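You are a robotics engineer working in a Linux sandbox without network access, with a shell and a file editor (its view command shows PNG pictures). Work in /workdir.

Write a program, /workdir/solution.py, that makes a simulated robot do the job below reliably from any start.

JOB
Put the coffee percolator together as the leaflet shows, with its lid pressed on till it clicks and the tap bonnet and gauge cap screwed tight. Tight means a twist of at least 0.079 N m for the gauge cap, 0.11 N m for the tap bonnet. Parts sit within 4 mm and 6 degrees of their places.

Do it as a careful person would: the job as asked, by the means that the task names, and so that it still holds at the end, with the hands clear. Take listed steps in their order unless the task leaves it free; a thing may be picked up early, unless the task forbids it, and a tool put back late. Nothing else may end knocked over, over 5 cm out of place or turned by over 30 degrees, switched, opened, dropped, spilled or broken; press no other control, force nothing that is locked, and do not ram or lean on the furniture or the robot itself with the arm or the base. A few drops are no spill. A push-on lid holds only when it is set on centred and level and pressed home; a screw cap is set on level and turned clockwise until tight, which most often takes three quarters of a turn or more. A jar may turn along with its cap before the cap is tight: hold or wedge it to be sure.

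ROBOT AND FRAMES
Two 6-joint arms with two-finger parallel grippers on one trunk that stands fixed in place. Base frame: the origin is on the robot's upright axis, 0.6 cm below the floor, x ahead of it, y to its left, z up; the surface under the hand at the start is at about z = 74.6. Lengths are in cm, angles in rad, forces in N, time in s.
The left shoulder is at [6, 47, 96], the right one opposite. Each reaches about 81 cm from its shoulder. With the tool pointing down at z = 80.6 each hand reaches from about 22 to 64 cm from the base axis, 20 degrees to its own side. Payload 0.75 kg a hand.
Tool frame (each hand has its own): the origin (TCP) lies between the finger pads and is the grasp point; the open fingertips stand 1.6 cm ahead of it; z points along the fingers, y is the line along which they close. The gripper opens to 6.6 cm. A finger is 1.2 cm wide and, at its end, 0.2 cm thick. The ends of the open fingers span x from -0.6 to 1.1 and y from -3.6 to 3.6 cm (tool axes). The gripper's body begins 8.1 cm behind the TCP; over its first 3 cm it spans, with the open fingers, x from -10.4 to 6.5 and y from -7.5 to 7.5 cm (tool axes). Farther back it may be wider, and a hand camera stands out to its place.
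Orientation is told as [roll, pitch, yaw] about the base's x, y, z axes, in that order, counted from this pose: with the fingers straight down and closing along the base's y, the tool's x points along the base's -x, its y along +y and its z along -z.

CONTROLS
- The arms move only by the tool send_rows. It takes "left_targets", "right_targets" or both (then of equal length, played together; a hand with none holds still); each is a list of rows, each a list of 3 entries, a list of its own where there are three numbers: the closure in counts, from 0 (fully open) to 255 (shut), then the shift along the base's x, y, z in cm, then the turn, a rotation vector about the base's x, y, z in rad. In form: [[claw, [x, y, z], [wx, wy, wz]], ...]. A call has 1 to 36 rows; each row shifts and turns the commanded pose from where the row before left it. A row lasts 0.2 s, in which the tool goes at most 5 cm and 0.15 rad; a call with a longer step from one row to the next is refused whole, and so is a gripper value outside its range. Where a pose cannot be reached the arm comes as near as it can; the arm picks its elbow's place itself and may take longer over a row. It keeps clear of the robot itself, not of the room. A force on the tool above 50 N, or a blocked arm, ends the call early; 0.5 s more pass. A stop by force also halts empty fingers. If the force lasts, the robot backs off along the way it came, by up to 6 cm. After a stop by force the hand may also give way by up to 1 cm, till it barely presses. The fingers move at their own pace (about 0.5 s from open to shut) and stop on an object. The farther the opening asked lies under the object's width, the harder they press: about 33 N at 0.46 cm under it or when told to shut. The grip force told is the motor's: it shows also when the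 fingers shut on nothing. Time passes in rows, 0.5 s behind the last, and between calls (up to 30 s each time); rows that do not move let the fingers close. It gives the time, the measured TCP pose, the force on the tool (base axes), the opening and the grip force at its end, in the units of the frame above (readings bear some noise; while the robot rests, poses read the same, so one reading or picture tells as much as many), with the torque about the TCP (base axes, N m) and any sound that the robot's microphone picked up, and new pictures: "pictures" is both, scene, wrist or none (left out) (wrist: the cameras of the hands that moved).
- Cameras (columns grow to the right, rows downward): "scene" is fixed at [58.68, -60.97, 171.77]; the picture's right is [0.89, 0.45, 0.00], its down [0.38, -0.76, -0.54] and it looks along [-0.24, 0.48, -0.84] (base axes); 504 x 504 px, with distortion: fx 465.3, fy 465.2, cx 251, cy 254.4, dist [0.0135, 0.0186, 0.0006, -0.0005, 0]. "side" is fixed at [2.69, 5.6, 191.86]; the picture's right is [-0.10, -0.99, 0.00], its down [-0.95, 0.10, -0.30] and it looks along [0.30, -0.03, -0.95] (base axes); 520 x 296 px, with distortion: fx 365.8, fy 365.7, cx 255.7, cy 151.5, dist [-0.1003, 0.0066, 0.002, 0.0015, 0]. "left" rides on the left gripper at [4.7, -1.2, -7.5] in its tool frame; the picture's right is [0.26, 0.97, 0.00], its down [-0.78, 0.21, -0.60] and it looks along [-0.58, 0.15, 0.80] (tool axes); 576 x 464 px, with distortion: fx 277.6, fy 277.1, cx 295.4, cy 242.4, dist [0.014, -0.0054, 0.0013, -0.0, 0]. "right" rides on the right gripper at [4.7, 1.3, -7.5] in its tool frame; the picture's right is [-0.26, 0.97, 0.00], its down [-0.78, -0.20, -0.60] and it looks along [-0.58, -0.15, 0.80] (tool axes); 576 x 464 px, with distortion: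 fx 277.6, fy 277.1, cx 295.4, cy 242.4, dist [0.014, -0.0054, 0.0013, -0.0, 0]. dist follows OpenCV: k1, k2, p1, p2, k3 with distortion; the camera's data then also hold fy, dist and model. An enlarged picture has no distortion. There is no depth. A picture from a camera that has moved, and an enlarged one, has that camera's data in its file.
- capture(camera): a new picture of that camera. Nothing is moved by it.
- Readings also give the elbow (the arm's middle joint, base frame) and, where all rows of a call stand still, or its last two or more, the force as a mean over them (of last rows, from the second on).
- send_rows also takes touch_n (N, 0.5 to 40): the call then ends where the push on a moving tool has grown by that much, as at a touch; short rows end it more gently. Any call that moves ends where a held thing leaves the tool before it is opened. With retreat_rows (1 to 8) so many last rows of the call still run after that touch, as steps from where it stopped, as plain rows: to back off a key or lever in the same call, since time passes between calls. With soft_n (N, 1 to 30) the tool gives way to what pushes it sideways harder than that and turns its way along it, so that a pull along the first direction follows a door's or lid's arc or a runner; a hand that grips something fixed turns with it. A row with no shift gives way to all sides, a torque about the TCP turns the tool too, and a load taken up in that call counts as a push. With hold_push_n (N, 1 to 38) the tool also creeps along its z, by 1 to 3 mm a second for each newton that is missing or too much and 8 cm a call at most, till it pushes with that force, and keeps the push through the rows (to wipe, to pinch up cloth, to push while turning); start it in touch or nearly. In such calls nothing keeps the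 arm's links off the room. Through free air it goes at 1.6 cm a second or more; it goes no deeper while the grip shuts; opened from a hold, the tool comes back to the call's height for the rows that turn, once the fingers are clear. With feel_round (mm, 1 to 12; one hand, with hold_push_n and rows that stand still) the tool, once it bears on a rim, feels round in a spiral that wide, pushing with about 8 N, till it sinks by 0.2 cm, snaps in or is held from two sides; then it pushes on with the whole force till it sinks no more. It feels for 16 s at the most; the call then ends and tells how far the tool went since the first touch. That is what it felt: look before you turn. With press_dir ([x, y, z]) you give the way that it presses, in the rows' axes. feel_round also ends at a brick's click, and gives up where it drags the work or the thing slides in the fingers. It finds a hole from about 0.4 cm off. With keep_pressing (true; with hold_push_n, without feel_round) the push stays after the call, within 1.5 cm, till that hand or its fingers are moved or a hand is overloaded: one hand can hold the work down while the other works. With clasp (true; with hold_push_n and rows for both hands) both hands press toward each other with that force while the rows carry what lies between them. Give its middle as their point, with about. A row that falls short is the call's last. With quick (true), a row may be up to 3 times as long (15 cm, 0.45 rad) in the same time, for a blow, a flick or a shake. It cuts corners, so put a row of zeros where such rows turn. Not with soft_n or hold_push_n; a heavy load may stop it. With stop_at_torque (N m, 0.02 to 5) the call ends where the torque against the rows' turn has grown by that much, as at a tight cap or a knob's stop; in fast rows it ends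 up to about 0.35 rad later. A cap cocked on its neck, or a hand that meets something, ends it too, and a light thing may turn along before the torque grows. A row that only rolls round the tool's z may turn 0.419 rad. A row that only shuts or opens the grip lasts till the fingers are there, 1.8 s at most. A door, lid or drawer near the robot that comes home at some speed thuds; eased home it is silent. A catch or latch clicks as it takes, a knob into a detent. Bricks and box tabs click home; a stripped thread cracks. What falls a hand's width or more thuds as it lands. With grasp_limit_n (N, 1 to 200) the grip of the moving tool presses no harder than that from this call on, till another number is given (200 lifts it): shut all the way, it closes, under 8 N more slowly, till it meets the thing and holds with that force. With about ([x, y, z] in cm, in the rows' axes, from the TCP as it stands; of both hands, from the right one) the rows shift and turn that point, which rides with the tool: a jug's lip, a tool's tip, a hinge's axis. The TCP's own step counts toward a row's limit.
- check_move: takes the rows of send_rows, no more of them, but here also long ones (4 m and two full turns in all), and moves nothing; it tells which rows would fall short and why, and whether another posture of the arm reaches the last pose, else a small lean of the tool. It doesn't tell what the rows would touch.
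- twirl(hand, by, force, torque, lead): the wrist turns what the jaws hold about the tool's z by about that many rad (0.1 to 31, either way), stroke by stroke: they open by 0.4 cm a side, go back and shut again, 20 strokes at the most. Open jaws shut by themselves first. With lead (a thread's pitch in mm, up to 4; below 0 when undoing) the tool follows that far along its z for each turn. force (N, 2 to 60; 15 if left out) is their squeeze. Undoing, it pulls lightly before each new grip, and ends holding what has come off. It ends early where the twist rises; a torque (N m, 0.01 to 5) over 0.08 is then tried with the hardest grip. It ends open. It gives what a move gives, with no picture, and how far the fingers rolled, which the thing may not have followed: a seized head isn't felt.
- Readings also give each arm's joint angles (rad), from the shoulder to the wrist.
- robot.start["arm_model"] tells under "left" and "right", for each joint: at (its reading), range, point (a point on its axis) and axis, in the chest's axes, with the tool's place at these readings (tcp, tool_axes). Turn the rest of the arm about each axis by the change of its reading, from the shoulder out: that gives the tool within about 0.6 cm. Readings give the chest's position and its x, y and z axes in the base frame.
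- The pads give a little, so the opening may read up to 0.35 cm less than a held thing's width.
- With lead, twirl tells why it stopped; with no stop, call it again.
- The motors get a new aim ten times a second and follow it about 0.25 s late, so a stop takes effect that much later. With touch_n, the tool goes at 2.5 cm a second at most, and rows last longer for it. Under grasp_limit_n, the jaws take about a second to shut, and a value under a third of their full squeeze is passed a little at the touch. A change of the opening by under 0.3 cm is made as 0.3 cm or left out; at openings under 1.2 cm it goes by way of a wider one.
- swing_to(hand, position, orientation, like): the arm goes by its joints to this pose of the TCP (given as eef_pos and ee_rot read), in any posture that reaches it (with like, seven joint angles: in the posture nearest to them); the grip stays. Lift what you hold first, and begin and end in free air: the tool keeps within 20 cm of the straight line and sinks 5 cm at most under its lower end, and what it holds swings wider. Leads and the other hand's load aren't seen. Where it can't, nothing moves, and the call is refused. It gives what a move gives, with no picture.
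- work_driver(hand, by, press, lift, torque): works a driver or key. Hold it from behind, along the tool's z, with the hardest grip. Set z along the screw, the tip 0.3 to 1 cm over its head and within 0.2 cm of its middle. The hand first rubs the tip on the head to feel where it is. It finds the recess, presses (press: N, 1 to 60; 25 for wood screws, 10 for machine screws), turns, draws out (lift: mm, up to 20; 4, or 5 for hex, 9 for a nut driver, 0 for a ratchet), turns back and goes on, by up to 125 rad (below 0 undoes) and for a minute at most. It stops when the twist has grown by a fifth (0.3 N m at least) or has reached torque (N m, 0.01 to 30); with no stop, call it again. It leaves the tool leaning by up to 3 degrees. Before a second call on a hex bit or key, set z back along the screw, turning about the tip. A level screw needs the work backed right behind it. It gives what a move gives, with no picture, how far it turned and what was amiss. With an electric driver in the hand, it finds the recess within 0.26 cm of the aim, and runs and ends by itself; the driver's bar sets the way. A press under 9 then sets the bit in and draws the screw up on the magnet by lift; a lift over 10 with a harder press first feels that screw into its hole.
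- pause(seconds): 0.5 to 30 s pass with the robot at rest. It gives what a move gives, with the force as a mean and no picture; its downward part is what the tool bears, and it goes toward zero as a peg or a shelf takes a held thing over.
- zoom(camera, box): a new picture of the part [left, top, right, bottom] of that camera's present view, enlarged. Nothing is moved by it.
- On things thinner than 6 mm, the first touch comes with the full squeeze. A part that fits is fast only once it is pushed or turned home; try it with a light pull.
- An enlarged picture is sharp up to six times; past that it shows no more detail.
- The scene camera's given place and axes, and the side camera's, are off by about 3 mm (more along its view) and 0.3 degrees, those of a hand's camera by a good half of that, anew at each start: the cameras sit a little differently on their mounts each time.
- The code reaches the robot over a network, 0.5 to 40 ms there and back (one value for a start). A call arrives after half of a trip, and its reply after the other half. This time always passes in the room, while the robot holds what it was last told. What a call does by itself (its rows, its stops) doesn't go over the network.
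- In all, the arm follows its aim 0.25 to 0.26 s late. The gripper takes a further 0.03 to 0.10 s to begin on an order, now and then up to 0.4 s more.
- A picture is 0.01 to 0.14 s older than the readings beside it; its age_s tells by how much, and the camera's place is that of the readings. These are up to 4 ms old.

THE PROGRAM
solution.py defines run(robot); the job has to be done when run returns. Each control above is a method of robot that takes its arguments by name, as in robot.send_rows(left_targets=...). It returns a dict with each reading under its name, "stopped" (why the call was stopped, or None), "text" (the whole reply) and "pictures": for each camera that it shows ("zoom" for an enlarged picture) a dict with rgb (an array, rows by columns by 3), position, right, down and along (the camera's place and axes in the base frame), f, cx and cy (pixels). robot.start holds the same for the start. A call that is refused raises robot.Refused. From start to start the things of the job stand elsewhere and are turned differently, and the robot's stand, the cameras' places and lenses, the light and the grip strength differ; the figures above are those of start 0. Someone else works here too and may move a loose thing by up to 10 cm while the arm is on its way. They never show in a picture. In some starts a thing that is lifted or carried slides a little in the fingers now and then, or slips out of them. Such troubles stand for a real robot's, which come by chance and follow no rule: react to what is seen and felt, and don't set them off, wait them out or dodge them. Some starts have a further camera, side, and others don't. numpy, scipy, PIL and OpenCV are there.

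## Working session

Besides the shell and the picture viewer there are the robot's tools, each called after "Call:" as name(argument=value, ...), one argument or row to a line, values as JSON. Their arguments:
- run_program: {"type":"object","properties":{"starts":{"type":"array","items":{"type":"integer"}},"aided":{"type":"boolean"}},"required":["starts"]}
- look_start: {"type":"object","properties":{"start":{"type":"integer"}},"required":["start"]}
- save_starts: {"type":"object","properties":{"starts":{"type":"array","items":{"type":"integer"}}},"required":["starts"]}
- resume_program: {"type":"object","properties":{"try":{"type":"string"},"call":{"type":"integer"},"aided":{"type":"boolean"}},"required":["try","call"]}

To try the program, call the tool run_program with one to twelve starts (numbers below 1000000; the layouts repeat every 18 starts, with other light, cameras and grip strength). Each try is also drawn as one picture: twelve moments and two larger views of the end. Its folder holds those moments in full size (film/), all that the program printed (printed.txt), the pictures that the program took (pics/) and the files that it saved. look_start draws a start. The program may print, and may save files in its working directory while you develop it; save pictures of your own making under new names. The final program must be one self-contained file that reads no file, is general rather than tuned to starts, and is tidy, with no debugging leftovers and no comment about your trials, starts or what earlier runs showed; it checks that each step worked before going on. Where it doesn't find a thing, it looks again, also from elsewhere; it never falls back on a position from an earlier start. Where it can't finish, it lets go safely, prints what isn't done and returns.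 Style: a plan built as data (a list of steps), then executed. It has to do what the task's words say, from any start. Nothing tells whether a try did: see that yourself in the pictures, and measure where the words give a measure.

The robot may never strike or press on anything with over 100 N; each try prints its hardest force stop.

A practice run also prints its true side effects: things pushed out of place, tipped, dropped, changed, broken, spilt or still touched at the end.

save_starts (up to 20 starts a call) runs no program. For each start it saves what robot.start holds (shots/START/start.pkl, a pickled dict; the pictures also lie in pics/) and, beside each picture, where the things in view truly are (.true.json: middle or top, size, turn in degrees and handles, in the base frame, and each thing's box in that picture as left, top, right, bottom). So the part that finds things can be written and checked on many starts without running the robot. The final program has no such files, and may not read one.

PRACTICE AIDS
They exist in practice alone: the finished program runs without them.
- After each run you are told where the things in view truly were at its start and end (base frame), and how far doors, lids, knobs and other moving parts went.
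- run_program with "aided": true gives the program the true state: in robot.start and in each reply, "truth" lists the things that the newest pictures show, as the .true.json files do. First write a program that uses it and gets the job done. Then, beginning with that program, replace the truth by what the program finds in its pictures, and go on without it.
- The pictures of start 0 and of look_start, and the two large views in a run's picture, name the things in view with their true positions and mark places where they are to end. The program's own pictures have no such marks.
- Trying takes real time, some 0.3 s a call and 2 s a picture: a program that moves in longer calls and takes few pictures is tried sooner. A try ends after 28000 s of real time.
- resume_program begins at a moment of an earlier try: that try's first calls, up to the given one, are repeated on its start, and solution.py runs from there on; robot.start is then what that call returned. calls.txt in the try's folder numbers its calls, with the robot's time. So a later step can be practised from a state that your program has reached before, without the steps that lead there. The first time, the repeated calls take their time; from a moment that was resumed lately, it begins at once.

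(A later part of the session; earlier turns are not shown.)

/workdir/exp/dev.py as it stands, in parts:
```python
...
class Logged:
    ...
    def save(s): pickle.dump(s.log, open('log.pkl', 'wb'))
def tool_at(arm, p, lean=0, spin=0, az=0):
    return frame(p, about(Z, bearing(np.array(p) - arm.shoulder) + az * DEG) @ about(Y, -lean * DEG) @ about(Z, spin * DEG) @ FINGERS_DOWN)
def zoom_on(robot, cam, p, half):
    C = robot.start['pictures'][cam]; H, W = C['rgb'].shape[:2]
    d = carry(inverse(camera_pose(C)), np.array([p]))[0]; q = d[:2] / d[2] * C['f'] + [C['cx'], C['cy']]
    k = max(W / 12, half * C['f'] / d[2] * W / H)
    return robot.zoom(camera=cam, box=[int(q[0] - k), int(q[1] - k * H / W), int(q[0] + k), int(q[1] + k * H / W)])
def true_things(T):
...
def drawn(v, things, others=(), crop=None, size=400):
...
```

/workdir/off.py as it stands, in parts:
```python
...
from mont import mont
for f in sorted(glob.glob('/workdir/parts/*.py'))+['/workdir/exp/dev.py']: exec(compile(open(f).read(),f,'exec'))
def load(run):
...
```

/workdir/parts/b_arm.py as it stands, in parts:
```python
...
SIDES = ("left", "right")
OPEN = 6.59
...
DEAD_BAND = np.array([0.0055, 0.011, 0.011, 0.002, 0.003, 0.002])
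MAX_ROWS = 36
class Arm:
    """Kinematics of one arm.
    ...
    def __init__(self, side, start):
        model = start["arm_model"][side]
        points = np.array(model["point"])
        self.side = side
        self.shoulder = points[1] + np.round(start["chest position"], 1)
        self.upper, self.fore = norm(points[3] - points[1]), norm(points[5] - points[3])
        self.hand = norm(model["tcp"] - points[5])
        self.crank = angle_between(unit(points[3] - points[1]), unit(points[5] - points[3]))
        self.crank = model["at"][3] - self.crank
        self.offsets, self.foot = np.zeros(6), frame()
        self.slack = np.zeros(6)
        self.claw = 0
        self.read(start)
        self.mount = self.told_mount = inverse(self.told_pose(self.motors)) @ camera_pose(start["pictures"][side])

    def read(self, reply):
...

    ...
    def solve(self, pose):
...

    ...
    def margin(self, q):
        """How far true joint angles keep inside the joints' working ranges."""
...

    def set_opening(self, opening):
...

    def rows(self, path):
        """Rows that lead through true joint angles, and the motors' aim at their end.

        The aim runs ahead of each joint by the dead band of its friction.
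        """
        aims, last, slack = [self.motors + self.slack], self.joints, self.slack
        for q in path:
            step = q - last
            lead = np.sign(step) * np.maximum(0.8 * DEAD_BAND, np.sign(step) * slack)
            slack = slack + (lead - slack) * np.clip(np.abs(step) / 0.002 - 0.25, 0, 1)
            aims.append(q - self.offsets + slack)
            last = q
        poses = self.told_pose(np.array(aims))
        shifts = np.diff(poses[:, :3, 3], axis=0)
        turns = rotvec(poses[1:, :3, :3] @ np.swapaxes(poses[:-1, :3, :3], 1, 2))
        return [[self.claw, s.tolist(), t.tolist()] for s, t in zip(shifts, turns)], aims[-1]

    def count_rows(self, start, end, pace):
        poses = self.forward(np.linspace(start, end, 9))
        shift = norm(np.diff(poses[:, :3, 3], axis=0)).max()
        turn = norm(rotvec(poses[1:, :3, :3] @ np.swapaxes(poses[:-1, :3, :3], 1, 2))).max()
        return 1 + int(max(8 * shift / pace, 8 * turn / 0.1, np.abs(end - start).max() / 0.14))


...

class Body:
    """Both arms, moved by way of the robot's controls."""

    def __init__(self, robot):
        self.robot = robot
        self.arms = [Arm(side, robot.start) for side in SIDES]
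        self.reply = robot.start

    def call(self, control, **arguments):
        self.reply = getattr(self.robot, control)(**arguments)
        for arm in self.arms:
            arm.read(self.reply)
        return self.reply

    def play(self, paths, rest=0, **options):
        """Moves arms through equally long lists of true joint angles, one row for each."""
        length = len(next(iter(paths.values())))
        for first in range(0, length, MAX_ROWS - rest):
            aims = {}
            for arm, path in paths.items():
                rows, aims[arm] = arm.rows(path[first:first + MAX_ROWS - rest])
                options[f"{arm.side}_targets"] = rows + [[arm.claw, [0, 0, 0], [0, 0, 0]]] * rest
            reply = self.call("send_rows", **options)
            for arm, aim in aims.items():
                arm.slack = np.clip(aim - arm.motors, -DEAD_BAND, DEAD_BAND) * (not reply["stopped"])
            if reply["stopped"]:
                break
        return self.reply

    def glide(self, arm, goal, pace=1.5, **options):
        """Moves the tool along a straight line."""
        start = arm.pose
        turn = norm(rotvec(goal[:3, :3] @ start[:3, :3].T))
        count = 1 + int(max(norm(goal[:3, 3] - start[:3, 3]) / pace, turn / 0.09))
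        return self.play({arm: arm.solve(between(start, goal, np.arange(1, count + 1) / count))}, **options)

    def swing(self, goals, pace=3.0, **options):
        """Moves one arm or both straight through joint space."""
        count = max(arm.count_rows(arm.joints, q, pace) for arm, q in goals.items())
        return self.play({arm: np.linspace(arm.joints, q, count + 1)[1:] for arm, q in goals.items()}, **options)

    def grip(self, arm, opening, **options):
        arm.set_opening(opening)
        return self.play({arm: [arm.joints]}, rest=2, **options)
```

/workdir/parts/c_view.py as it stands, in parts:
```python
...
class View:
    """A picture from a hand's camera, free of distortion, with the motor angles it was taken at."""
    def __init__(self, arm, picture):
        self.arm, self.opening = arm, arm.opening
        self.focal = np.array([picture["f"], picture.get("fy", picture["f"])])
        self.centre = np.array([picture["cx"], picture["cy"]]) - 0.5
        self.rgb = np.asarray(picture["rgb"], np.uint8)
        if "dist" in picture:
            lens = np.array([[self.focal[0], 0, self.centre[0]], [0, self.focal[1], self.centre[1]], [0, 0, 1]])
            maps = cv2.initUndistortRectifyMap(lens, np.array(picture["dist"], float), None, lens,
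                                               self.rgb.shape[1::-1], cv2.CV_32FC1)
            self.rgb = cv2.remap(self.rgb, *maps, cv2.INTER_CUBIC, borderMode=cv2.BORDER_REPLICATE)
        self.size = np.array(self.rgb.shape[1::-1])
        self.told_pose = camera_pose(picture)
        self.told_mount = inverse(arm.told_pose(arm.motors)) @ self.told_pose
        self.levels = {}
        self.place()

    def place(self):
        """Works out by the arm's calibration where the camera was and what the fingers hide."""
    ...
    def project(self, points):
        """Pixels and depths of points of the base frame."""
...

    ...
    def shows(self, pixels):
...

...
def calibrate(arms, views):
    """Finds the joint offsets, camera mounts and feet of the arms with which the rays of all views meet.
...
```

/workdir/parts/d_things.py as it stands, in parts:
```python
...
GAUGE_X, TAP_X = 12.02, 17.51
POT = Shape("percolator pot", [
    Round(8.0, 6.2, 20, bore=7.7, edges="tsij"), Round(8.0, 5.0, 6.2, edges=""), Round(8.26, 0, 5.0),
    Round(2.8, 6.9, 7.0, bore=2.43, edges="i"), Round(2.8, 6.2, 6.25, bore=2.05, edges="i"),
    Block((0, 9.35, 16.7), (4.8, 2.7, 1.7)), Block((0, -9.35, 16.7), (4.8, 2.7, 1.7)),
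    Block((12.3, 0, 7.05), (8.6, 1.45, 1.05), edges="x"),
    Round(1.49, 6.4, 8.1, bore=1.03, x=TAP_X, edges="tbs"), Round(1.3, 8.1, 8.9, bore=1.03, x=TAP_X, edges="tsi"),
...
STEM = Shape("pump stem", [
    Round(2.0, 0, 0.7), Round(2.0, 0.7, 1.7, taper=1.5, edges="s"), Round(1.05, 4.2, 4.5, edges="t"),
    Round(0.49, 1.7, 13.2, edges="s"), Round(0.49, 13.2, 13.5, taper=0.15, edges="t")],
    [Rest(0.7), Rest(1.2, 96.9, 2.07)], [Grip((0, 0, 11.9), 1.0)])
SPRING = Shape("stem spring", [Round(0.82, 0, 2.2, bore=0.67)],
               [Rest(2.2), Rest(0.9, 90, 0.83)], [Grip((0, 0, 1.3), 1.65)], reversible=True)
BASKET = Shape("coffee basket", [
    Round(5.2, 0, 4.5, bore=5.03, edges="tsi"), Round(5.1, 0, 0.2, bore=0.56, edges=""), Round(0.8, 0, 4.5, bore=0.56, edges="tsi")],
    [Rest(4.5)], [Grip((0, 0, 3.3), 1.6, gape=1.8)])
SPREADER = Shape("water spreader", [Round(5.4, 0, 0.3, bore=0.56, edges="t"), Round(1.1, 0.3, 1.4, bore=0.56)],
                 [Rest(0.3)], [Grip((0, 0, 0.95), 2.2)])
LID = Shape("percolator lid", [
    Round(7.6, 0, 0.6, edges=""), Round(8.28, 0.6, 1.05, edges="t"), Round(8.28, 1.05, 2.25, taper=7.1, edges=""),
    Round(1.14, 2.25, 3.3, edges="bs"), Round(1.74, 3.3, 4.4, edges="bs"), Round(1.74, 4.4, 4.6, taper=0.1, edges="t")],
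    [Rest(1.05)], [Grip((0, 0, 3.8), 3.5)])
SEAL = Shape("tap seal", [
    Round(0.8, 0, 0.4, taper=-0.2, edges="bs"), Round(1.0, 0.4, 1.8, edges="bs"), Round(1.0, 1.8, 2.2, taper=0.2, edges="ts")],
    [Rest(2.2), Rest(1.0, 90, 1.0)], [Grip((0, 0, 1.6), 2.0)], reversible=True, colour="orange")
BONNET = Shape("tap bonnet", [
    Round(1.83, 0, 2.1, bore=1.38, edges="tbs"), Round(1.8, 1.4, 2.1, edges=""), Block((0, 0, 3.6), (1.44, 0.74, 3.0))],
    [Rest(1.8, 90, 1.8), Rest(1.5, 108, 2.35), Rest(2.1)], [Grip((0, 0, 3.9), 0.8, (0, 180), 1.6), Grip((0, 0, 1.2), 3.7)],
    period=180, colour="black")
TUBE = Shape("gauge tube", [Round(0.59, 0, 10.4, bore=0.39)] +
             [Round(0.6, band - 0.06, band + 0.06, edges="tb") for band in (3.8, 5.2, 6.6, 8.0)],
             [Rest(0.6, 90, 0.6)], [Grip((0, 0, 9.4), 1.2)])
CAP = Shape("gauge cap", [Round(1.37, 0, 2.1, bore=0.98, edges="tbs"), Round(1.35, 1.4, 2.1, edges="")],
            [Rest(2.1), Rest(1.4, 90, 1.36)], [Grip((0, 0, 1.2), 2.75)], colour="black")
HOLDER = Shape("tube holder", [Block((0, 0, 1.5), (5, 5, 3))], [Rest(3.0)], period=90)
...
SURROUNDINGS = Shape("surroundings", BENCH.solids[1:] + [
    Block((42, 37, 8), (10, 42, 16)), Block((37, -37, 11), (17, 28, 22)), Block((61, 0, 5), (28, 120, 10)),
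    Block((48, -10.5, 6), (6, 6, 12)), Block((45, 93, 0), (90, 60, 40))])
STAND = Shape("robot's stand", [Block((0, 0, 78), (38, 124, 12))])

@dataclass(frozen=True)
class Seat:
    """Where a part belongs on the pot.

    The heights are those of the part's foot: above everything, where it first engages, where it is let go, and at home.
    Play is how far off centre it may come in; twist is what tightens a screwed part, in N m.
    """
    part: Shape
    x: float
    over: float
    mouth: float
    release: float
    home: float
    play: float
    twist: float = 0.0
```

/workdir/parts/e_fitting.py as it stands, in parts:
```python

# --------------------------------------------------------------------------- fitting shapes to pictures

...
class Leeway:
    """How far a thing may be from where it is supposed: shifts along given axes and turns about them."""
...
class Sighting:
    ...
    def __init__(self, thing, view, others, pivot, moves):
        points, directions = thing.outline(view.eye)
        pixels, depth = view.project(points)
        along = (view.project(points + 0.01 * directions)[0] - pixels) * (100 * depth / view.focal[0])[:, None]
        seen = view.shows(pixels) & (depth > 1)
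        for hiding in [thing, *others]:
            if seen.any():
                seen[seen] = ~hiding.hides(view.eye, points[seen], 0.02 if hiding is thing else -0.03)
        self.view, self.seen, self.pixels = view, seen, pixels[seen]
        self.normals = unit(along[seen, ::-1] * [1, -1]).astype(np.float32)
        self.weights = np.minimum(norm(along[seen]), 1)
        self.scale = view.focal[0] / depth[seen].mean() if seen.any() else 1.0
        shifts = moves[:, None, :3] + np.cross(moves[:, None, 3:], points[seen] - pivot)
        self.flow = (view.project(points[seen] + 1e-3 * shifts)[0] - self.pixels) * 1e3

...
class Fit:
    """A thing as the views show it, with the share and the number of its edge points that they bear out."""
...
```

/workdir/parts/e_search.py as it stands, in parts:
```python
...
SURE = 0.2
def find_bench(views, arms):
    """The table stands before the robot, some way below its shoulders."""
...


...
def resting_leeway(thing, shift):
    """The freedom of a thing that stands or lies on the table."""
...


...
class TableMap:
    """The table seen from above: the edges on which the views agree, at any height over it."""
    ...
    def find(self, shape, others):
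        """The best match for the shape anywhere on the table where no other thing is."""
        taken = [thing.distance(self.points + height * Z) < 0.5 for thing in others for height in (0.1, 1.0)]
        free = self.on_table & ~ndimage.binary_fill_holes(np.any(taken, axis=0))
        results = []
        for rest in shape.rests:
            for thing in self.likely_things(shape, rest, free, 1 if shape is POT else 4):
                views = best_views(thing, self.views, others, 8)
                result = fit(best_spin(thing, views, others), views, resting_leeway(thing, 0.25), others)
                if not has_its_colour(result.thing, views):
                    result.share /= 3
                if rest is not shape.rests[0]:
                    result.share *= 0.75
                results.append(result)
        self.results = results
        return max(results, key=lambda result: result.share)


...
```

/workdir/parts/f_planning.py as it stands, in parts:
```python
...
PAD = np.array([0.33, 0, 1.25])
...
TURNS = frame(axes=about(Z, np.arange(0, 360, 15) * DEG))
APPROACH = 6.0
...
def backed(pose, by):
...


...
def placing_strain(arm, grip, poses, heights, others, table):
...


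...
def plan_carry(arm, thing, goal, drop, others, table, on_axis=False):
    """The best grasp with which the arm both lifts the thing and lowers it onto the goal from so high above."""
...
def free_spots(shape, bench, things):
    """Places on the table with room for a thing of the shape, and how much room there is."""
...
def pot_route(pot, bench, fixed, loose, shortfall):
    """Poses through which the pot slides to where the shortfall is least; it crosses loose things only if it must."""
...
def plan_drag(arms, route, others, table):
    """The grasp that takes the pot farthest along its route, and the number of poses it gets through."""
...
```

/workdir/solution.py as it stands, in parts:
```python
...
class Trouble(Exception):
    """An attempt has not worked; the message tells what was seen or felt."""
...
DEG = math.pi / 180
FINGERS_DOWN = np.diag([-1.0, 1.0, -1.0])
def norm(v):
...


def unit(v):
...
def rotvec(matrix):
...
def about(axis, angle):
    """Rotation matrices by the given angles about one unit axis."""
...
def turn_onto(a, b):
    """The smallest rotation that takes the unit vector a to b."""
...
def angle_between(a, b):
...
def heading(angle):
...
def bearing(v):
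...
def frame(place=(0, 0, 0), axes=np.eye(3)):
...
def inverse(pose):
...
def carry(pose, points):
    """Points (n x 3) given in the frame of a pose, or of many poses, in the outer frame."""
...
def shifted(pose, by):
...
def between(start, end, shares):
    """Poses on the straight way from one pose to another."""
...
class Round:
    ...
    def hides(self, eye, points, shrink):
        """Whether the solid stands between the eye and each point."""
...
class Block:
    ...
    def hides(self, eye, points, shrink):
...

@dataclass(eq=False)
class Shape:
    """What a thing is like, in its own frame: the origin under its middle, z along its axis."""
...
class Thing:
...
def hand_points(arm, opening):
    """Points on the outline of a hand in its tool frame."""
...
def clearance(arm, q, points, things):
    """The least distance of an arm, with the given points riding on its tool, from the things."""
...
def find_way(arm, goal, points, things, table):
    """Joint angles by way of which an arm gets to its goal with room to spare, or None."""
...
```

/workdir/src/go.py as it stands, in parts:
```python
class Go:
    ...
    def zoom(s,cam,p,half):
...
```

```bash
cd /workdir && python3 - <<'E'
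import re
p='parts/b_arm.py'; s=open(p).read()
s=s.replace('''        self.claw = 0
        self.read(start)
''','''        self.claw, self.load = 0, None
        self.lens = {name: start["pictures"][side][name] for name in ("f", "cx", "cy")}
        self.picture_size = np.array(start["pictures"][side]["rgb"].shape[1::-1])
        self.read(start)
''')
s=s.replace('''        aims, last, slack = [self.motors + self.slack], self.joints, self.slack
''','''        aims, last, slack = [self.motors + self.slack], self.joints, np.clip(self.slack, -DEAD_BAND, DEAD_BAND)
''')
i=s.index('class Body:')
s=s[:i]+'''class Body:
    """Both arms, moved by way of the robot's controls."""

    def __init__(self, robot):
        self.robot = robot
        self.arms = [Arm(side, robot.start) for side in SIDES]

    def call(self, control, **arguments):
        reply = getattr(self.robot, control)(**arguments)
        for arm in self.arms:
            arm.read(reply)
        return reply

    def play(self, paths, rest=0, touching=False, **options):
        """Moves arms through equally long lists of true joint angles, one row for each.

        In free air, what a joint lags beyond its dead band is sag, which later moves make up for.
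        """
        length = len(next(iter(paths.values())))
        for first in range(0, length, MAX_ROWS - rest):
            aims = {}
            for arm, path in paths.items():
                rows, aims[arm] = arm.rows(path[first:first + MAX_ROWS - rest])
                options[f"{arm.side}_targets"] = rows + arm.still_rows(rest)
            reply = self.call("send_rows", **options)
            for arm, aim in aims.items():
                lag = (aim - arm.motors) * (not reply["stopped"])
                arm.slack = lag if touching else np.clip(lag, -DEAD_BAND, DEAD_BAND)
            if reply["stopped"]:
                raise Trouble(reply["stopped"])
        return reply

    def glide(self, arm, goal, pace=1.5, **options):
        """Moves the tool along a straight line."""
        start = arm.pose
        turn = norm(rotvec(goal[:3, :3] @ start[:3, :3].T))
        count = 1 + int(max(norm(goal[:3, 3] - start[:3, 3]) / pace, turn / 0.09))
        return self.play({arm: arm.solve(between(start, goal, np.arange(1, count + 1) / count))}, **options)

    def settle(self, arm, goal, point, tolerance):
        """Corrects until a point of the tool frame is where the goal has it, and returns by how much it is off."""
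        for _ in range(8):
            self.glide(arm, goal, pace=0.6, rest=2)
            miss = (carry(arm.pose, point[None]) - carry(goal, point[None]))[0]
            if norm(miss * [1, 1, 0.5]) < tolerance:
                break
        return miss

    def swing(self, goals, pace=3.0, **options):
        """Moves one arm or both straight through joint space."""
        count = max(arm.count_rows(arm.joints, q, pace) for arm, q in goals.items())
        return self.play({arm: np.linspace(arm.joints, q, count + 1)[1:] for arm, q in goals.items()}, **options)

    def grip(self, arm, opening, **options):
        arm.set_opening(opening)
        return self.play({arm: [arm.joints]}, rest=3, touching=True, **options)
'''
s=s.replace('''    def count_rows(self''','''    def still_rows(self, count):
        return [[self.claw, [0, 0, 0], [0, 0, 0]]] * count

    def count_rows(self''')
open(p,'w').write(s)
p='parts/e_search.py'; s=open(p).read()
s=s.replace("        self.results = results\n","")
open(p,'w').write(s)
E
cat > parts/g_shop.py <<'E'


# --------------------------------------------------------------------------- the workshop

# Poses of the left hand, mirrored for the right: x, y, z, and its turn and forward lean in degrees.
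READY, PARKED = (26, 36, 108, 0, 0), (24, 50, 108, 0, 0)
TOUR = [(26, 56, 104, -50, 20), (36, 52, 106, -10, 0), (40, 50, 108, -90, 0), (30, 46, 116, -40, 25), (22, 40, 98, 10, 15),
        (34, 38, 106, 0, -15), (42, 34, 108, -80, 10), (38, 30, 106, 85, -10), (36, 26, 106, 40, 0), (22, 24, 104, 0, 0),
        (36, 14, 100, -50, 48), (43, 13, 106, -35, 26), (30, 8, 104, 0, 10), (24, 10, 104, -85, 5)]
ORDER_OF_SEARCH = (POT, LID, BASKET, SPREADER, HOLDER, TUBE, STEM, SEAL, BONNET, CAP, SPRING)


def posture(arm, values):
    x, y, z, turn, lean = values
    side = np.sign(arm.shoulder[1])
    return frame((x, side * y, z), about(Z, side * turn * DEG) @ about(Y, -lean * DEG) @ FINGERS_DOWN)


@dataclass
class Load:
    """What a hand holds, with its pose in the tool frame."""
    shape: Shape
    grip: Grip
    pose: np.ndarray


class Workshop(Body):
    """What is known of the table and its things, and the looks and moves that go by it."""

    def __init__(self, robot):
        super().__init__(robot)
        self.bench = None
        self.things, self.fitted = {}, {}

    @property
    def table(self):
        return self.bench.place[2]

    @property
    def pot(self):
        return self.things[POT]

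    def fixtures(self):
        return [Thing(SURROUNDINGS, self.bench.pose), Thing(STAND, frame())]

    def obstacles(self, *without):
        on_pot = [Thing(shape, self.pot.pose @ pose) for shape, pose in self.fitted.items()]
        return self.fixtures() + [thing for thing in [*self.things.values(), *on_pot] if thing.shape not in without]

    def riding_points(self, arm):
        points = hand_points(arm, max(arm.opening, OPEN * (1 - arm.claw / 255)))
        return np.r_[points, carry(arm.load.pose, arm.load.shape.points)] if arm.load else points

    def go(self, arm, pose):
        way = find_way(arm, arm.solve(pose), self.riding_points(arm), self.obstacles(), self.table)
        if way is None:
            raise Trouble(f"the {arm.side} arm finds no clear way")
        for q in way:
            self.swing({arm: q}, pace=2.0 if arm.load else 3.0, rest=3)

    def park(self, arm):
        if norm(arm.pose[:3, 3] - posture(arm, PARKED)[:3, 3]) > 4:
            self.go(arm, posture(arm, PARKED))

    def travel(self, arm, pose):
        """Takes a hand to a pose, with the other one out of its way."""
        for other in self.arms:
            if other is not arm:
                self.park(other)
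        self.go(arm, pose)

    def look(self, arm, points=None, margin=0.7):
        """A new view from a hand's camera, enlarged round the points if there are any."""
        if points is None:
            return View(arm, self.robot.capture(camera=arm.side)["pictures"][arm.side])
        local = carry(inverse(arm.pose @ arm.mount), points)
        corners = np.concatenate([(local[:, :2] + side) / np.maximum(local[:, 2:], 1) for side in (margin, -margin)])
        corners = np.clip(corners * arm.lens["f"] + [arm.lens["cx"], arm.lens["cy"]], 0, arm.picture_size - 1)
        half = (arm.picture_size - 1) / 2 * np.clip(np.max(np.ptp(corners, axis=0) / arm.picture_size), 0.18, 1)
        middle = np.clip((corners.min(0) + corners.max(0)) / 2, half, arm.picture_size - 1 - half)
        box = np.r_[middle - half, middle + half].round().astype(int).tolist()
        return View(arm, self.robot.zoom(camera=arm.side, box=box)["pictures"]["zoom"])

    def tour(self, higher):
        """Views of the whole table from both hands."""
        def angles(*values):
            return {arm: arm.solve(shifted(posture(arm, value), higher * Z)) for arm, value in zip(self.arms, values)}

        views = []
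        for arm in self.arms:
            arm.set_opening(OPEN)
        self.swing(angles(READY, READY))
        for values in zip(TOUR, TOUR[::-1]):
            pictures = self.swing(angles(*values), rest=3, pictures="wrist")["pictures"]
            views += [View(arm, pictures[arm.side]) for arm in self.arms]
        self.swing(angles(PARKED, PARKED))
        return views

    def survey(self):
        """Looks over the whole table and finds each thing that is not yet on the pot."""
        views = self.tour(0 if self.bench is None else 3.5)
        if self.bench is None:
            if calibrate(self.arms, views) < 150:
                raise Trouble("the views of the hand cameras don't agree")
            self.bench = find_bench(views, self.arms).thing
        table_map, self.things = TableMap(self.bench, views), {}
        for shape in ORDER_OF_SEARCH:
            if shape in self.fitted:
                continue
            others = [self.fixtures()[0], *self.things.values()]
            result = Fit(None)
            if shape is TUBE and HOLDER in self.things:
                tube = Thing(TUBE, shifted(self.things[HOLDER].pose, 0.5 * Z))
                result = Fit(tube, 1.0)
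            if result.share < SURE:
                result = table_map.find(shape, others)
            if result.share >= SURE:
                self.things[shape] = result.thing
E
cat > parts/h_skills.py <<'E'


# --------------------------------------------------------------------------- taking hold and letting go

def outline_points(thing):
    return carry(thing.pose, thing.shape.points)


def take_hold(shop, plan):
    """Closes the hand on a thing, after making sure from close by that it is still there."""
    arm, thing, grip = plan.arm, plan.thing, plan.grip
    others = shop.obstacles(thing.shape)
    arm.set_opening(grip.width + grip.gape)
    shop.travel(arm, backed(thing.pose @ plan.grasp, APPROACH))
    views = []
    for back, shift in ((2.0, 0.3), (0.0, 0.15)):
        views.append(shop.look(arm, outline_points(thing)))
        result = fit(thing, views, resting_leeway(thing, shift), others)
        if result.share < SURE:
            raise Trouble(f"the {thing.shape.name} is no longer where it was seen")
        thing = result.thing
        shop.settle(arm, backed(thing.pose @ plan.grasp, back), PAD, 0.08 + 0.1 * back)
    pose = inverse(arm.pose) @ thing.pose
    shop.grip(arm, 0)
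    if abs(arm.opening - grip.width + 0.15) > 0.45:
        raise Trouble(f"the fingers close to {arm.opening:.1f} cm, which is not the {thing.shape.name}'s width")
    held_at = carry(pose, np.array([grip.place]))[0]
    square = turn_onto(pose[:3, 2], unit(pose[:3, 2] * [1, 0, 1]))
    return Load(thing.shape, grip, frame(held_at * [1, 0, 1], square) @ frame(-held_at) @ pose)


def pick_up(shop, plan):
    arm = plan.arm
    arm.load = take_hold(shop, plan)
    del shop.things[plan.thing.shape]
    shop.glide(arm, shifted(arm.pose, 4 * Z), pace=0.7, rest=2)
    check_load(shop, arm)


def held(arm):
    return Thing(arm.load.shape, arm.pose @ arm.load.pose)


def check_load(shop, arm):
    """Finds how the part sits between the fingers now."""
    load, part = arm.load, held(arm)
    if arm.opening < load.grip.width - 0.6:
        raise Trouble(f"the {load.shape.name} has left the fingers")
    view = shop.look(arm, outline_points(part))
    pads = view.tool @ frame(carry(load.pose, np.array([load.grip.place]))[0])
    firm = fit(part, [view], Leeway((0.08, 0.03, 0.05), (0.01, 0.02, 0), pads))
    slid = fit(part, [view], Leeway((0.3, 0.03, 0.3), (0.01, 0.12, 0), pads))
    result = firm if firm.share > 0.85 * slid.share else slid
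    if result.share < SURE:
        raise Trouble(f"the {load.shape.name} doesn't show between the fingers")
    load.pose = inverse(view.tool) @ result.thing.pose


def let_go(shop, arm, grip, rise):
    shop.grip(arm, grip.width + 1.0)
    arm.load = None
    shop.glide(arm, shifted(arm.pose, rise * Z), pace=0.7, rest=2)


def best_turn(shop, arm, goal, drop):
    """The goal of a held part, turned about its axis as suits the arm best."""
    goals = goal @ TURNS
    cost = placing_strain(arm, arm.load.grip, goals @ inverse(arm.load.pose), (0, drop / 2, drop), shop.obstacles(), shop.table)
    if not np.isfinite(cost.min()):
        raise Trouble(f"the {arm.load.shape.name} can't be put down the way it sits in the fingers")
    return goals[cost.argmin()]


def set_down(shop, arm, spot):
    """Stands the held part on the table."""
    load = arm.load
    goal = best_turn(shop, arm, frame(spot), 4) @ inverse(load.pose)
    shop.travel(arm, shifted(goal, 4 * Z))
    shop.settle(arm, shifted(goal, 0.7 * Z), load.pose[:3, 3], 0.2)
    shop.glide(arm, shifted(goal, -0.2 * Z), pace=0.25, rest=1, touching=True)
    part = held(arm)
    let_go(shop, arm, load.grip, 4)
    shop.things[load.shape] = Thing(load.shape, frame([*part.place[:2], shop.table], turn_onto(part.axis, Z) @ part.pose[:3, :3]))


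# --------------------------------------------------------------------------- bringing things within reach

def plan_fetch(shop, thing, seat):
    goal, others = shop.pot.pose @ frame((seat.x, 0, seat.release)), shop.obstacles(thing.shape)
    return min((plan_carry(arm, thing, goal, seat.over - seat.release, others, shop.table, bool(seat.twist)) for arm in shop.arms),
               key=lambda plan: plan.cost)


def restand(shop, thing, seat):
    """Stands a part upright on a free spot from which a hand can take it to its seat."""
    others = shop.obstacles(thing.shape)
    spots, room = free_spots(thing.shape, shop.bench, others)
    stretch = np.min([np.abs(norm((spots - arm.shoulder)[:, :2]) - 40) for arm in shop.arms], axis=0)
    costs = 0.1 * norm(spots - thing.place) + 0.1 * stretch - room
    while np.isfinite(costs.min(initial=np.inf)):
        spot = spots[costs.argmin()]
        costs[norm(spots - spot) < 4.5] = np.inf
        plan = min((plan_carry(arm, thing, frame(spot), 4, others, shop.table) for arm in shop.arms), key=lambda plan: plan.cost)
        if plan.arm and plan_fetch(shop, Thing(thing.shape, frame(spot)), seat).arm:
            pick_up(shop, plan)
            return set_down(shop, plan.arm, spot)
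    raise Trouble(f"no hand can take the {thing.shape.name} the way it lies")


def fetch(shop, seat):
    """Picks up a part in such a way that it can go onto its seat, and returns the arm."""
    if seat.part not in shop.things:
        raise Trouble(f"the {seat.part.name} is not to be seen on the table")
    plan = plan_fetch(shop, shop.things[seat.part], seat)
    if not plan.arm:
        restand(shop, shop.things[seat.part], seat)
        plan = plan_fetch(shop, shop.things[seat.part], seat)
    if not plan.arm:
        raise Trouble(f"no hand can take the {seat.part.name} to its seat")
    pick_up(shop, plan)
    return plan.arm


def bring_pot(shop, reaches):
    """Slides the pot over the table until its seats are within the given reaches of the arms."""
    def shortfall(poses, least_weight=0):
        return sum(weight * np.maximum(norm((poses[..., :3, 3] + x * poses[..., :3, 0] - shoulders[side])[..., :2]) - reach, 0)
                   for side, x, reach, weight in reaches if weight >= least_weight)

    shoulders = {arm.side: arm.shoulder for arm in shop.arms}
    if shortfall(shop.pot.pose, 1) < 1.5:
        return
    loose = [thing for thing in shop.things.values() if thing is not shop.pot]
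    route = pot_route(shop.pot, shop.bench, shop.fixtures(), loose, shortfall)
    while len(route) > 1:
        plan, count = plan_drag(shop.arms, route, shop.fixtures() + loose, shop.table)
        if not plan.arm:
            raise Trouble("no hand can take hold of the pot")
        arm, load = plan.arm, take_hold(shop, plan)
        poses = np.concatenate([between(a, b, (0.25, 0.5, 0.75, 1)) for a, b in zip(route, route[1:count])])
        poses[:, 2, 3] = (arm.pose @ load.pose)[2, 3]
        for first in range(0, len(poses), 12):
            shop.play({arm: arm.solve(poses[first:first + 12] @ plan.grasp)}, touching=True)
        reached = arm.pose @ load.pose
        let_go(shop, arm, plan.grip, 3)
        shop.glide(arm, backed(arm.pose, 3), rest=3)
        shop.things[POT] = Thing(POT, frame([*reached[:2, 3], shop.pot.place[2]], about(Z, bearing(reached[:3, 0]))))
        check_pot(shop, [shop.look(arm)], 1.5)
        route = np.concatenate([shop.pot.pose[None], route[count:]])


def check_pot(shop, views, shift):
    result = fit(shop.pot, views, Leeway((shift, shift, 0.08), (0, 0, shift / 10)), shop.obstacles(POT))
    if result.share < SURE:
        raise Trouble("the pot is no longer where it was seen")
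    shop.things[POT] = result.thing


# --------------------------------------------------------------------------- putting parts on their seats

def vantage_poses(shop, arm, over, points):
    """Poses near the one over the seat from which the points show past the hand's load, from well apart."""
    view, things = shop.look(arm), shop.obstacles()
    offsets = np.stack(np.meshgrid(np.arange(-14, 15, 2.0), np.arange(-14, 15, 2.0), (0, 3)), -1).reshape(-1, 3)
    poses, riding = shifted(over, offsets), shop.riding_points(arm)
    q = arm.solve(poses)
    poses = poses[(arm.margin(q) > 0.02) & (clearance(arm, q, riding, things) > 1.3)]
    if not len(poses):
        raise Trouble("there is no room to look at the seat")
    worth, rays = [], []
    for pose in poses:
        eye = (pose @ arm.mount)[:3, 3]
        shown = view.shows(view.project(carry(view.tool @ inverse(pose), points))[0])
        for thing in [Thing(arm.load.shape, pose @ arm.load.pose), shop.pot]:
            shown &= ~thing.hides(eye, points)
        rays.append(unit(points.mean(0) - eye))
        worth.append(shown.mean() / norm(points - eye).mean())
    first = np.argmax(worth)
    second = np.argmax(worth * np.minimum(angle_between(np.array(rays), rays[first]), 0.7))
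    return sorted(poses[[first, second]], key=lambda pose: -norm(pose[:3, 3] - over[:3, 3]))


def sight_seat(shop, arm, seat):
    """Measures the seat from close by; returns its axis as a pose at the pot's foot, turned as the part shall be."""
    def turned_goal():
        return best_turn(shop, arm, shop.pot.pose @ frame((seat.x, 0, seat.release)), seat.over - seat.release)

    def marks():
        return carry(shop.pot.pose, seat.marks)

    over = shifted(turned_goal(), (seat.over - seat.release) * Z) @ inverse(arm.load.pose)
    wide, close = [], []
    for pose in vantage_poses(shop, arm, over, marks()):
        shop.travel(arm, pose)
        wide.append(shop.look(arm))
        check_pot(shop, wide, 0.3)
        close.append(shop.look(arm, marks()))
    check_pot(shop, wide + close, 0.08)
    if seat.on is STEM:
        stem = Thing(STEM, shop.pot.pose @ shop.fitted[STEM])
        result = fit(stem, close, Leeway((0.15, 0.15, 0.08)), shop.obstacles(STEM))
        if result.share > SURE:
            return shifted(turned_goal(), result.thing.place - shop.pot.place - (seat.release + shop.fitted[STEM][2, 3]) * Z)
    return shifted(turned_goal(), -seat.release * Z)


def tool_at(arm, axis, height):
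    """The pose of the tool with the held part's foot at a height on the seat's axis."""
    return shifted(axis, height * Z) @ inverse(arm.load.pose)


def foot_height(arm, axis):
    return held(arm).place[2] - axis[2, 3]


def engage(shop, arm, seat, axis):
    """Lowers the part into the seat's mouth; where it lands on the rim, it is lifted and tried a little to one side."""
    foot = arm.load.pose[:3, 3]
    depth = min(0.6, seat.mouth - seat.release)
    shop.settle(arm, tool_at(arm, axis, seat.mouth + 1.2), foot, 0.2)
    for count in range(12):
        aim = shifted(axis, max(seat.play, 0.07) * 0.7 * math.sqrt(count) * heading(2.4 * count))
        for height in (0.6, 0.3):
            shop.settle(arm, tool_at(arm, aim, seat.mouth + height), foot, max(0.3 * seat.play, 0.035) * height / 0.3)
        shop.glide(arm, tool_at(arm, aim, seat.mouth - depth - 0.1), pace=0.15, rest=2, touching=True)
        if foot_height(arm, axis) < seat.mouth - depth / 2:
            return aim
        shop.glide(arm, tool_at(arm, aim, seat.mouth + 1.0), pace=0.5, touching=True)
    raise Trouble(f"the {seat.part.name} doesn't go into its seat")


def lower(shop, arm, seat, axis):
    """Lets the engaged part down as far as the hand has room."""
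    heights = np.arange(seat.release, seat.home - 0.01, -0.1)
    poses = np.array([tool_at(arm, axis, height) for height in heights])
    room = clearance(arm, arm.solve(poses), hand_points(arm, arm.load.grip.width + 1.0), [shop.pot])
    lowest = heights[max(np.cumprod((room > 0.8) & (arm.margin(arm.solve(poses)) > 0)).sum() - 1, 0)]
    start = foot_height(arm, axis)
    for height in np.linspace(start, lowest - 0.15, 2 + int(max(start - lowest, 0) / 1.5))[1:]:
        shop.glide(arm, tool_at(arm, axis, height), pace=0.3, rest=1, touching=height < lowest)
        if foot_height(arm, axis) > height + 0.8:
            raise Trouble(f"the {seat.part.name} sticks on its way down")


def set_on(shop, seat):
    """Brings a part onto its seat and keeps hold of it; returns the arm and the seat's axis."""
    arm = fetch(shop, seat)
    axis = sight_seat(shop, arm, seat)
    shop.travel(arm, tool_at(arm, axis, seat.over))
    check_load(shop, arm)
    axis = engage(shop, arm, seat, axis)
    lower(shop, arm, seat, axis)
    return arm, axis


def leave(shop, arm, seat, axis):
    """Lets go of the part, and makes sure by sight that it is home."""
    turn = about(Z, bearing((inverse(shop.pot.pose) @ held(arm).pose)[:3, 0]))
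    let_go(shop, arm, arm.load.grip, seat.over - foot_height(arm, axis))
    shop.fitted[seat.part] = frame((seat.x, 0, seat.home), turn)
    part = Thing(seat.part, shop.pot.pose @ shop.fitted[seat.part])
    views = [shop.look(arm), shop.look(arm, outline_points(part))]
    check_pot(shop, views, 0.2)
    part = Thing(seat.part, shop.pot.pose @ shop.fitted[seat.part])
    fit(part, views, Leeway((0.1, 0.1, 0.4), (0.03, 0.03, 0)), shop.obstacles(seat.part))


def insert(shop, seat):
    arm, axis = set_on(shop, seat)
    leave(shop, arm, seat, axis)


def press_on(shop, seat):
    arm, axis = set_on(shop, seat)
    leave(shop, arm, seat, axis)


def screw_on(shop, seat):
    arm, axis = set_on(shop, seat)
    leave(shop, arm, seat, axis)
E
cat > parts/i_plan.py <<'E'


# --------------------------------------------------------------------------- the plan

def rings(x, *circles):
    """Points on level circles, each given by its radius and height, round an axis of the pot."""
    return np.concatenate([radius * heading(np.arange(0, math.tau, 0.3)) + [x, 0, height] for radius, height in circles])


STEM_TOP = rings(0, (1.0, 19.9), (1.0, 18.0))

# For a side: where along the pot's x a seat is, how far from that shoulder it may be, and how much that counts.
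REACH_OUTSIDE = [("right", 0, 60, 1), ("right", GAUGE_X, 52, 1), ("right", TAP_X, 52, 1)]
REACH_INSIDE = [("left", 0, 58, 1)] + [(side, x, reach, 0.15) for side, x, reach, _ in REACH_OUTSIDE]

PLAN = [
    ("find the parts", Workshop.survey),
    ("bring the pot within reach for its inner parts", bring_pot, REACH_INSIDE),
    ("stand the pump stem in the well", insert, Seat(STEM, POT, rings(0, (2.5, 7.0)), 0, 21.5, 7.0, 6.2, 6.2, 0.3)),
    ("slide the spring onto the stem", insert, Seat(SPRING, STEM, STEM_TOP, 0, 22, 19.7, 15.5, 10.7, 0.2)),
    ("slide the basket onto the stem", insert, Seat(BASKET, STEM, STEM_TOP, 0, 21.5, 19.7, 12.9, 12.9, 0.15)),
    ("lay the spreader on the basket", insert, Seat(SPREADER, STEM, STEM_TOP, 0, 22, 19.7, 17.4, 17.4, 0.15)),
    ("bring the pot within reach for its outer parts", bring_pot, REACH_OUTSIDE),
    ("press the lid on till it clicks", press_on, Seat(LID, POT, rings(0, (8.0, 20.0)), 0, 22, 20.0, 19.5, 19.4, 0.1)),
    ("put the seal into the tap", insert, Seat(SEAL, POT, rings(TAP_X, (1.3, 8.9), (1.5, 7)), TAP_X, 12, 8.9, 7.9, 6.7, 0.15)),
    ("screw the tap bonnet tight", screw_on,
     Seat(BONNET, POT, rings(TAP_X, (1.3, 8.9), (1.5, 7)), TAP_X, 12, 8.9, 8.3, 8.1, 0.1, twist=0.11)),
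    ("slide the gauge tube into its sockets", insert,
     Seat(TUBE, POT, rings(GAUGE_X, (0.9, 17.4), (1.25, 15.8)), GAUGE_X, 19, 17.4, 8.6, 7.0, 0.05)),
    ("screw the gauge cap tight", screw_on,
     Seat(CAP, POT, rings(GAUGE_X, (0.9, 17.4), (1.25, 15.8)), GAUGE_X, 20, 17.4, 16.8, 16.6, 0.1, twist=0.079)),
]
E
python3 - <<'E'
p='/workdir/parts/d_things.py'; s=open(p).read()
s=s.replace('''    part: Shape
    x: float
''','''    part: Shape
    on: Shape
    marks: np.ndarray
    x: float
''').replace('@dataclass(frozen=True)\nclass Seat','@dataclass(eq=False)\nclass Seat')
open(p,'w').write(s)
p='/workdir/parts/c_view.py'; s=open(p).read()
s=s.replace('''        self.levels = {}
        self.place()
''','''        self.levels = {}
        self.place()
        self.loads = [Thing(arm.load.shape, self.tool @ arm.load.pose)] if arm.load else []
''')
open(p,'w').write(s)
p='/workdir/parts/e_fitting.py'; s=open(p).read()
s=s.replace("for hiding in [thing, *others]:","for hiding in [thing, *others, *(load for load in view.loads if load.shape is not thing.shape)]:")
open(p,'w').write(s)
p='/workdir/exp/dev.py'; s=open(p).read()
i=s.index('def tool_at'); j=s.index('def zoom_on'); s=s[:i]+s[j:]
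open(p,'w').write(s)
E
cat > exp/trace.py <<'E'

import io, base64, traceback, sys
G = globals()
class P_(pickle.Pickler):
    def persistent_id(s, o):
        if isinstance(o, Logged): return '@robot'
        if isinstance(o, (type, Shape)):
            for k, v in list(G.items()):
                if v is o and (isinstance(o, Shape) or o.__module__ == Shape.__module__): return k
class U_(pickle.Unpickler):
    def persistent_load(s, k): return s.robot if k == '@robot' else G[k]
def dump(x):
    with open('state_%d.pkl' % RB.n, 'wb') as f: P_(f).dump(x)
FITS = []; SHOP = None
def tr(name):
    for n, k, r in RB.log[::-1]:
        for t in r.get('truth') or []:
            if t['name'] == name: return t
def relt(shape):
    T = {n: tr(n) for n in (POT.name, shape.name)}
    if not all(T.values()): return None
    W = true_things(T); return (inverse(W[POT].pose) @ W[shape].pose)[:3, 3], T[shape.name]['tilt']
_fit = fit
def fit(thing, views, leeway, others=()):
    r = _fit(thing, views, leeway, others); who = sys._getframe(1).f_code.co_name
    if len(views) < 7:
        print('    #%d fit %s %s share %.2f n %d d %s turn %s' % (RB.n, who, thing.shape.name, r.share, r.count, r.thing.place - thing.place, rotvec(r.thing.pose[:3, :3] @ thing.pose[:3, :3].T) / DEG))
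        cv2.imwrite('fit_%03d_%s.jpg' % (RB.n, thing.shape.name.split()[-1]), np.hstack([drawn(v, [r.thing], others, crop=1.3) for v in views])[..., ::-1])
    return r
_settle = Body.settle
def settle_(s, arm, goal, point, tol):
    n = RB.n; m = _settle(s, arm, goal, point, tol); print('    #%d settle tol %.3f in %d: %s' % (RB.n, tol, RB.n - n, m)); return m
Body.settle = settle_
_glide = Body.glide
def glide_(s, arm, goal, *a, **k):
    r = _glide(s, arm, goal, *a, **k); who = sys._getframe(1).f_code.co_name
    if who != 'settle':
        p = arm.load.pose if arm.load else frame()
        print('    #%d glide %s miss %s turn %s F %s' % (RB.n, who, (arm.pose @ p - goal @ p)[:3, 3], rotvec(arm.pose[:3, :3] @ goal[:3, :3].T) / DEG, arm.force), ('in pot %s' % (inverse(s.pot.pose) @ arm.pose @ p)[:3, 3]) if arm.load else '')
    return r
Body.glide = glide_
def wrap_(name, after):
    f = G[name]
    def g(*a, **k):
        r = f(*a, **k); after(r, *a); return r
    G[name] = g
wrap_('take_hold', lambda r, shop, plan: print('  #%d hold %s %s pitch %.0f opening %.2f q %s' % (RB.n, plan.arm.side, r.shape.name, np.arccos(-plan.grasp[2, 2]) / DEG, plan.arm.opening, plan.arm.joints)))
wrap_('check_load', lambda r, shop, arm: print('  #%d load at %s axis %s' % (RB.n, carry(arm.load.pose, np.array([arm.load.grip.place]))[0], arm.load.pose[:3, 2])))
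wrap_('leave', lambda r, shop, arm, seat, axis: print('  #%d TRUE in pot' % RB.n, relt(seat.part)))
wrap_('set_on', lambda r, shop, seat: (dump((shop, STEP, r)), print('  #%d state set_on' % RB.n)))
wrap_('sight_seat', lambda r, shop, arm, seat: (dump((shop, STEP, (arm, r))), print('  #%d state sighted' % RB.n)))
def begin(robot):
    global RB, SHOP, STEP
    RB = Logged(robot); extra = None
    if G.get('STATE'):
        u = U_(io.BytesIO(base64.b64decode(STATE))); u.robot = RB; SHOP, STEP, extra = u.load(); RB.base = BASE
    else: SHOP, STEP = Workshop(RB), 0
    return SHOP, STEP, extra
def steps(shop, first, last=99):
    global STEP
    for STEP in range(first, min(last + 1, len(PLAN))):
        text, skill, *a = PLAN[STEP]; print('== #%d step %d %s  cpu %.0f' % (RB.n, STEP, text, time.process_time())); dump((shop, STEP, None))
        skill(shop, *a)
        if STEP == 0: print({k.name: v.place for k, v in shop.things.items()}, shop.table); show_arms(shop)
    print('== #%d end' % RB.n); dump((shop, STEP + 1, None))
def show_arms(shop):
    for a in shop.arms: print(a.side, a.offsets / DEG)
def run(robot):
    try: main(*begin(robot))
    except Exception: print(traceback.format_exc()[-900:])
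    finally: RB.save()
def main(shop, step, extra): steps(shop, step, G.get('LAST', 99))
E
cat > mk.py <<'E'
#!/usr/bin/env python3
"""mk.py [run call] [exp files] [K=V]"""
import sys,glob,base64
a=sys.argv[1:]; s=''.join(open(f).read() for f in sorted(glob.glob('parts/*.py')))
if a!=['final']:
    s+=open('exp/dev.py').read()+open('exp/trace.py').read()
    if a and '_start' in a[0]:
        s+='\nSTATE=%r\nBASE=%s\n'%(base64.b64encode(open(f'runs/{a[0]}/state_{a[1]}.pkl','rb').read()),a[1]); a=a[2:]
    for x in a: s+='\n'+(x if '=' in x else open('exp/%s.py'%x).read())+'\n'
open('solution.py','w').write(s); compile(s,'solution.py','exec')
E
chmod +x mk.py; ./mk.py LAST=5; python3 -m pyflakes solution.py 2>&1 | head
```

```text
python3.13: No module named pyflakes
```

Call:
run_program(
  starts=[0],
  aided=true,
)

```text
start 0: the program ran to its end; ended at 359 s after 180 calls; force stops 0; side effects: none; picture: runs/014_start0/film.png
truly, at the start (base frame, cm): percolator pot middle [49.8, -0.7, 84.6], turned -96.0 degrees; pump stem middle [35.6, 30.5, 81.4], turned -108.0 degrees; stem spring middle [29.3, 10.7, 75.7], turned 29.0 degrees; coffee basket middle [44.0, 19.8, 76.9], turned -177.0 degrees; water spreader middle [46.3, 34.0, 75.3], turned 74.0 degrees; gauge tube middle [48.0, -38.4, 80.3], turned -93.0 degrees; tap seal middle [38.3, -42.0, 75.7], turned 46.0 degrees; percolator lid middle [43.1, -22.9, 76.9], turned 88.0 degrees; gauge cap middle [43.0, -47.7, 75.7], turned 136.0 degrees; tap bonnet middle [33.1, -36.0, 76.4], turned -12.0 degrees; tube holder middle [48.0, -38.4, 76.1], turned -93.0 degrees; leaflet middle [62.1, -37.5, 87.9], turned 88.0 degrees; leaflet middle [65.6, 36.4, 87.9], turned -92.0 degrees
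truly, at the end (base frame, cm): percolator pot middle [36.8, 0.1, 84.6], turned -79.0 degrees; pump stem middle [41.8, 1.1, 87.4], turned 126.0 degrees; coffee basket middle [41.8, 1.1, 89.6], turned -60.0 degrees; water spreader middle [37.3, 34.5, 75.3], turned 75.0 degrees; gauge tube middle [48.0, -38.4, 80.3], turned -93.0 degrees; tap seal middle [38.3, -42.0, 75.7], turned 46.0 degrees; percolator lid middle [43.1, -22.9, 76.9], turned 88.0 degrees; gauge cap middle [43.0, -47.7, 75.7], turned 136.0 degrees; tap bonnet middle [33.1, -36.0, 76.4], turned -12.0 degrees; leaflet middle [65.6, 36.4, 87.9], turned -92.0 degrees; communion cup middle [82.8, 35.9, 76.5], turned 88.0 degrees; communion cup middle [83.0, 42.1, 76.5], turned 88.0 degrees; tray cover middle [86.5, 22.2, 78.1], turned 88.0 degrees; tube holder middle [48.0, -38.4, 76.1], turned -93.0 degrees; communion cup middle [89.0, 35.7, 76.5], turned 88.0 degrees; communion cup middle [89.2, 41.9, 76.5], turned 88.0 degrees
8 0.01 0.01]
    #144 fit check_load coffee basket share 0.77 n 136 d [-0.   -0.    0.02] turn [0.08 0.01 0.01]
  #144 load at [ 0.24 -0.02  1.36] axis [-0.26 -0.   -0.96]
    #145 settle tol 0.200 in 1: [ 0.08  0.1  -0.04]
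    #151 settle tol 0.090 in 6: [-0.05  0.01 -0.07]
    #158 settle tol 0.045 in 7: [-0.03  0.01  0.06]
    #159 glide engage miss [-0.13  0.23 -0.3 ] turn [0.29 0.02 0.01] F [ 3.23 -4.12  0.55] in pot [ 0.06 -0.15 18.59]
    #160 glide lower miss [-0.25  0.31 -0.4 ] turn [0.44 0.29 0.01] F [ 2.6 -3.   0.9] in pot [ 0.16 -0.24 16.7 ]
    #161 glide lower miss [-0.28  0.34 -0.11] turn [0.36 0.37 0.01] F [ 0.6 -0.1  0.6] in pot [ 0.18 -0.28 15.5 ]
    #162 glide lower miss [-0.25  0.38 -0.25] turn [0.21 0.37 0.01] F [ 0.9 -0.9  0.6] in pot [ 0.15 -0.31 13.88]
    #163 glide lower miss [-0.1   0.24  0.05] turn [-0.14  0.07  0.14] F [ 0.3 -0.4  5.9] in pot [ 0.03 -0.15 12.69]
  #163 state set_on
    #165 glide let_go miss [-0.11  0.12 -0.47] turn [0.53 0.18 0.01] F [-2.87  3.96 -1.33] 
    #167 fit check_pot percolator pot share 0.68 n 81 d [0.03 0.03 0.05] turn [ 0.    0.   -0.44]
    #167 fit leave coffee basket share 0.67 n 280 d [-0.06  0.06 -0.23] turn [-0.08 -0.71  0.  ]
  #167 TRUE in pot (array([ 0.25, -0.03, 12.75]), 0)
== #167 step 5 lay the spreader on the basket  cpu 77
    #170 fit take_hold water spreader share 0.61 n 99 d [ 0.04  0.01 -0.08] turn [0. 0. 0.]
    #171 settle tol 0.280 in 1: [0.04 0.06 0.07]
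    #172 fit take_hold water spreader share 0.32 n 103 d [-0.  0. -0.] turn [0. 0. 0.]
    #179 settle tol 0.080 in 7: [-0.06 -0.05  0.03]
^^^^^^^^^^^^^^^^^^^
  File "solution.py", line 1703, in steps
    skill(shop, *a)
    ~~~~~^^^^^^^^^^
  File "solution.py", line 1549, in insert
    arm, axis = set_on(shop, seat)
                ~~~~~~^^^^^^^^^^^^
  File "solution.py", line 1685, in g
    r = f(*a, **k); after(r, *a); return r
  File "solution.py", line 1527, in set_on
    arm = fetch(shop, seat)
  File "solution.py", line 1400, in fetch
    pick_up(shop, plan)
    ~~~~~~~^^^^^^^^^^^^
  File "solution.py", line 1314, in pick_up
    arm.load = take_hold(shop, plan)
               ~~~~~~~~~^^^^^^^^^^^^
  File "solution.py", line 1685, in g
    r = f(*a, **k); after(r, *a); return r
  File "solution.py", line 1306, in take_hold
    raise Trouble(f"the fingers close to {arm.opening:.1f} cm, which is not the {thing.shape.name}'s width")
<run_path>.Trouble: the fingers close to 0.0 cm, which is not the water spreader's width
```

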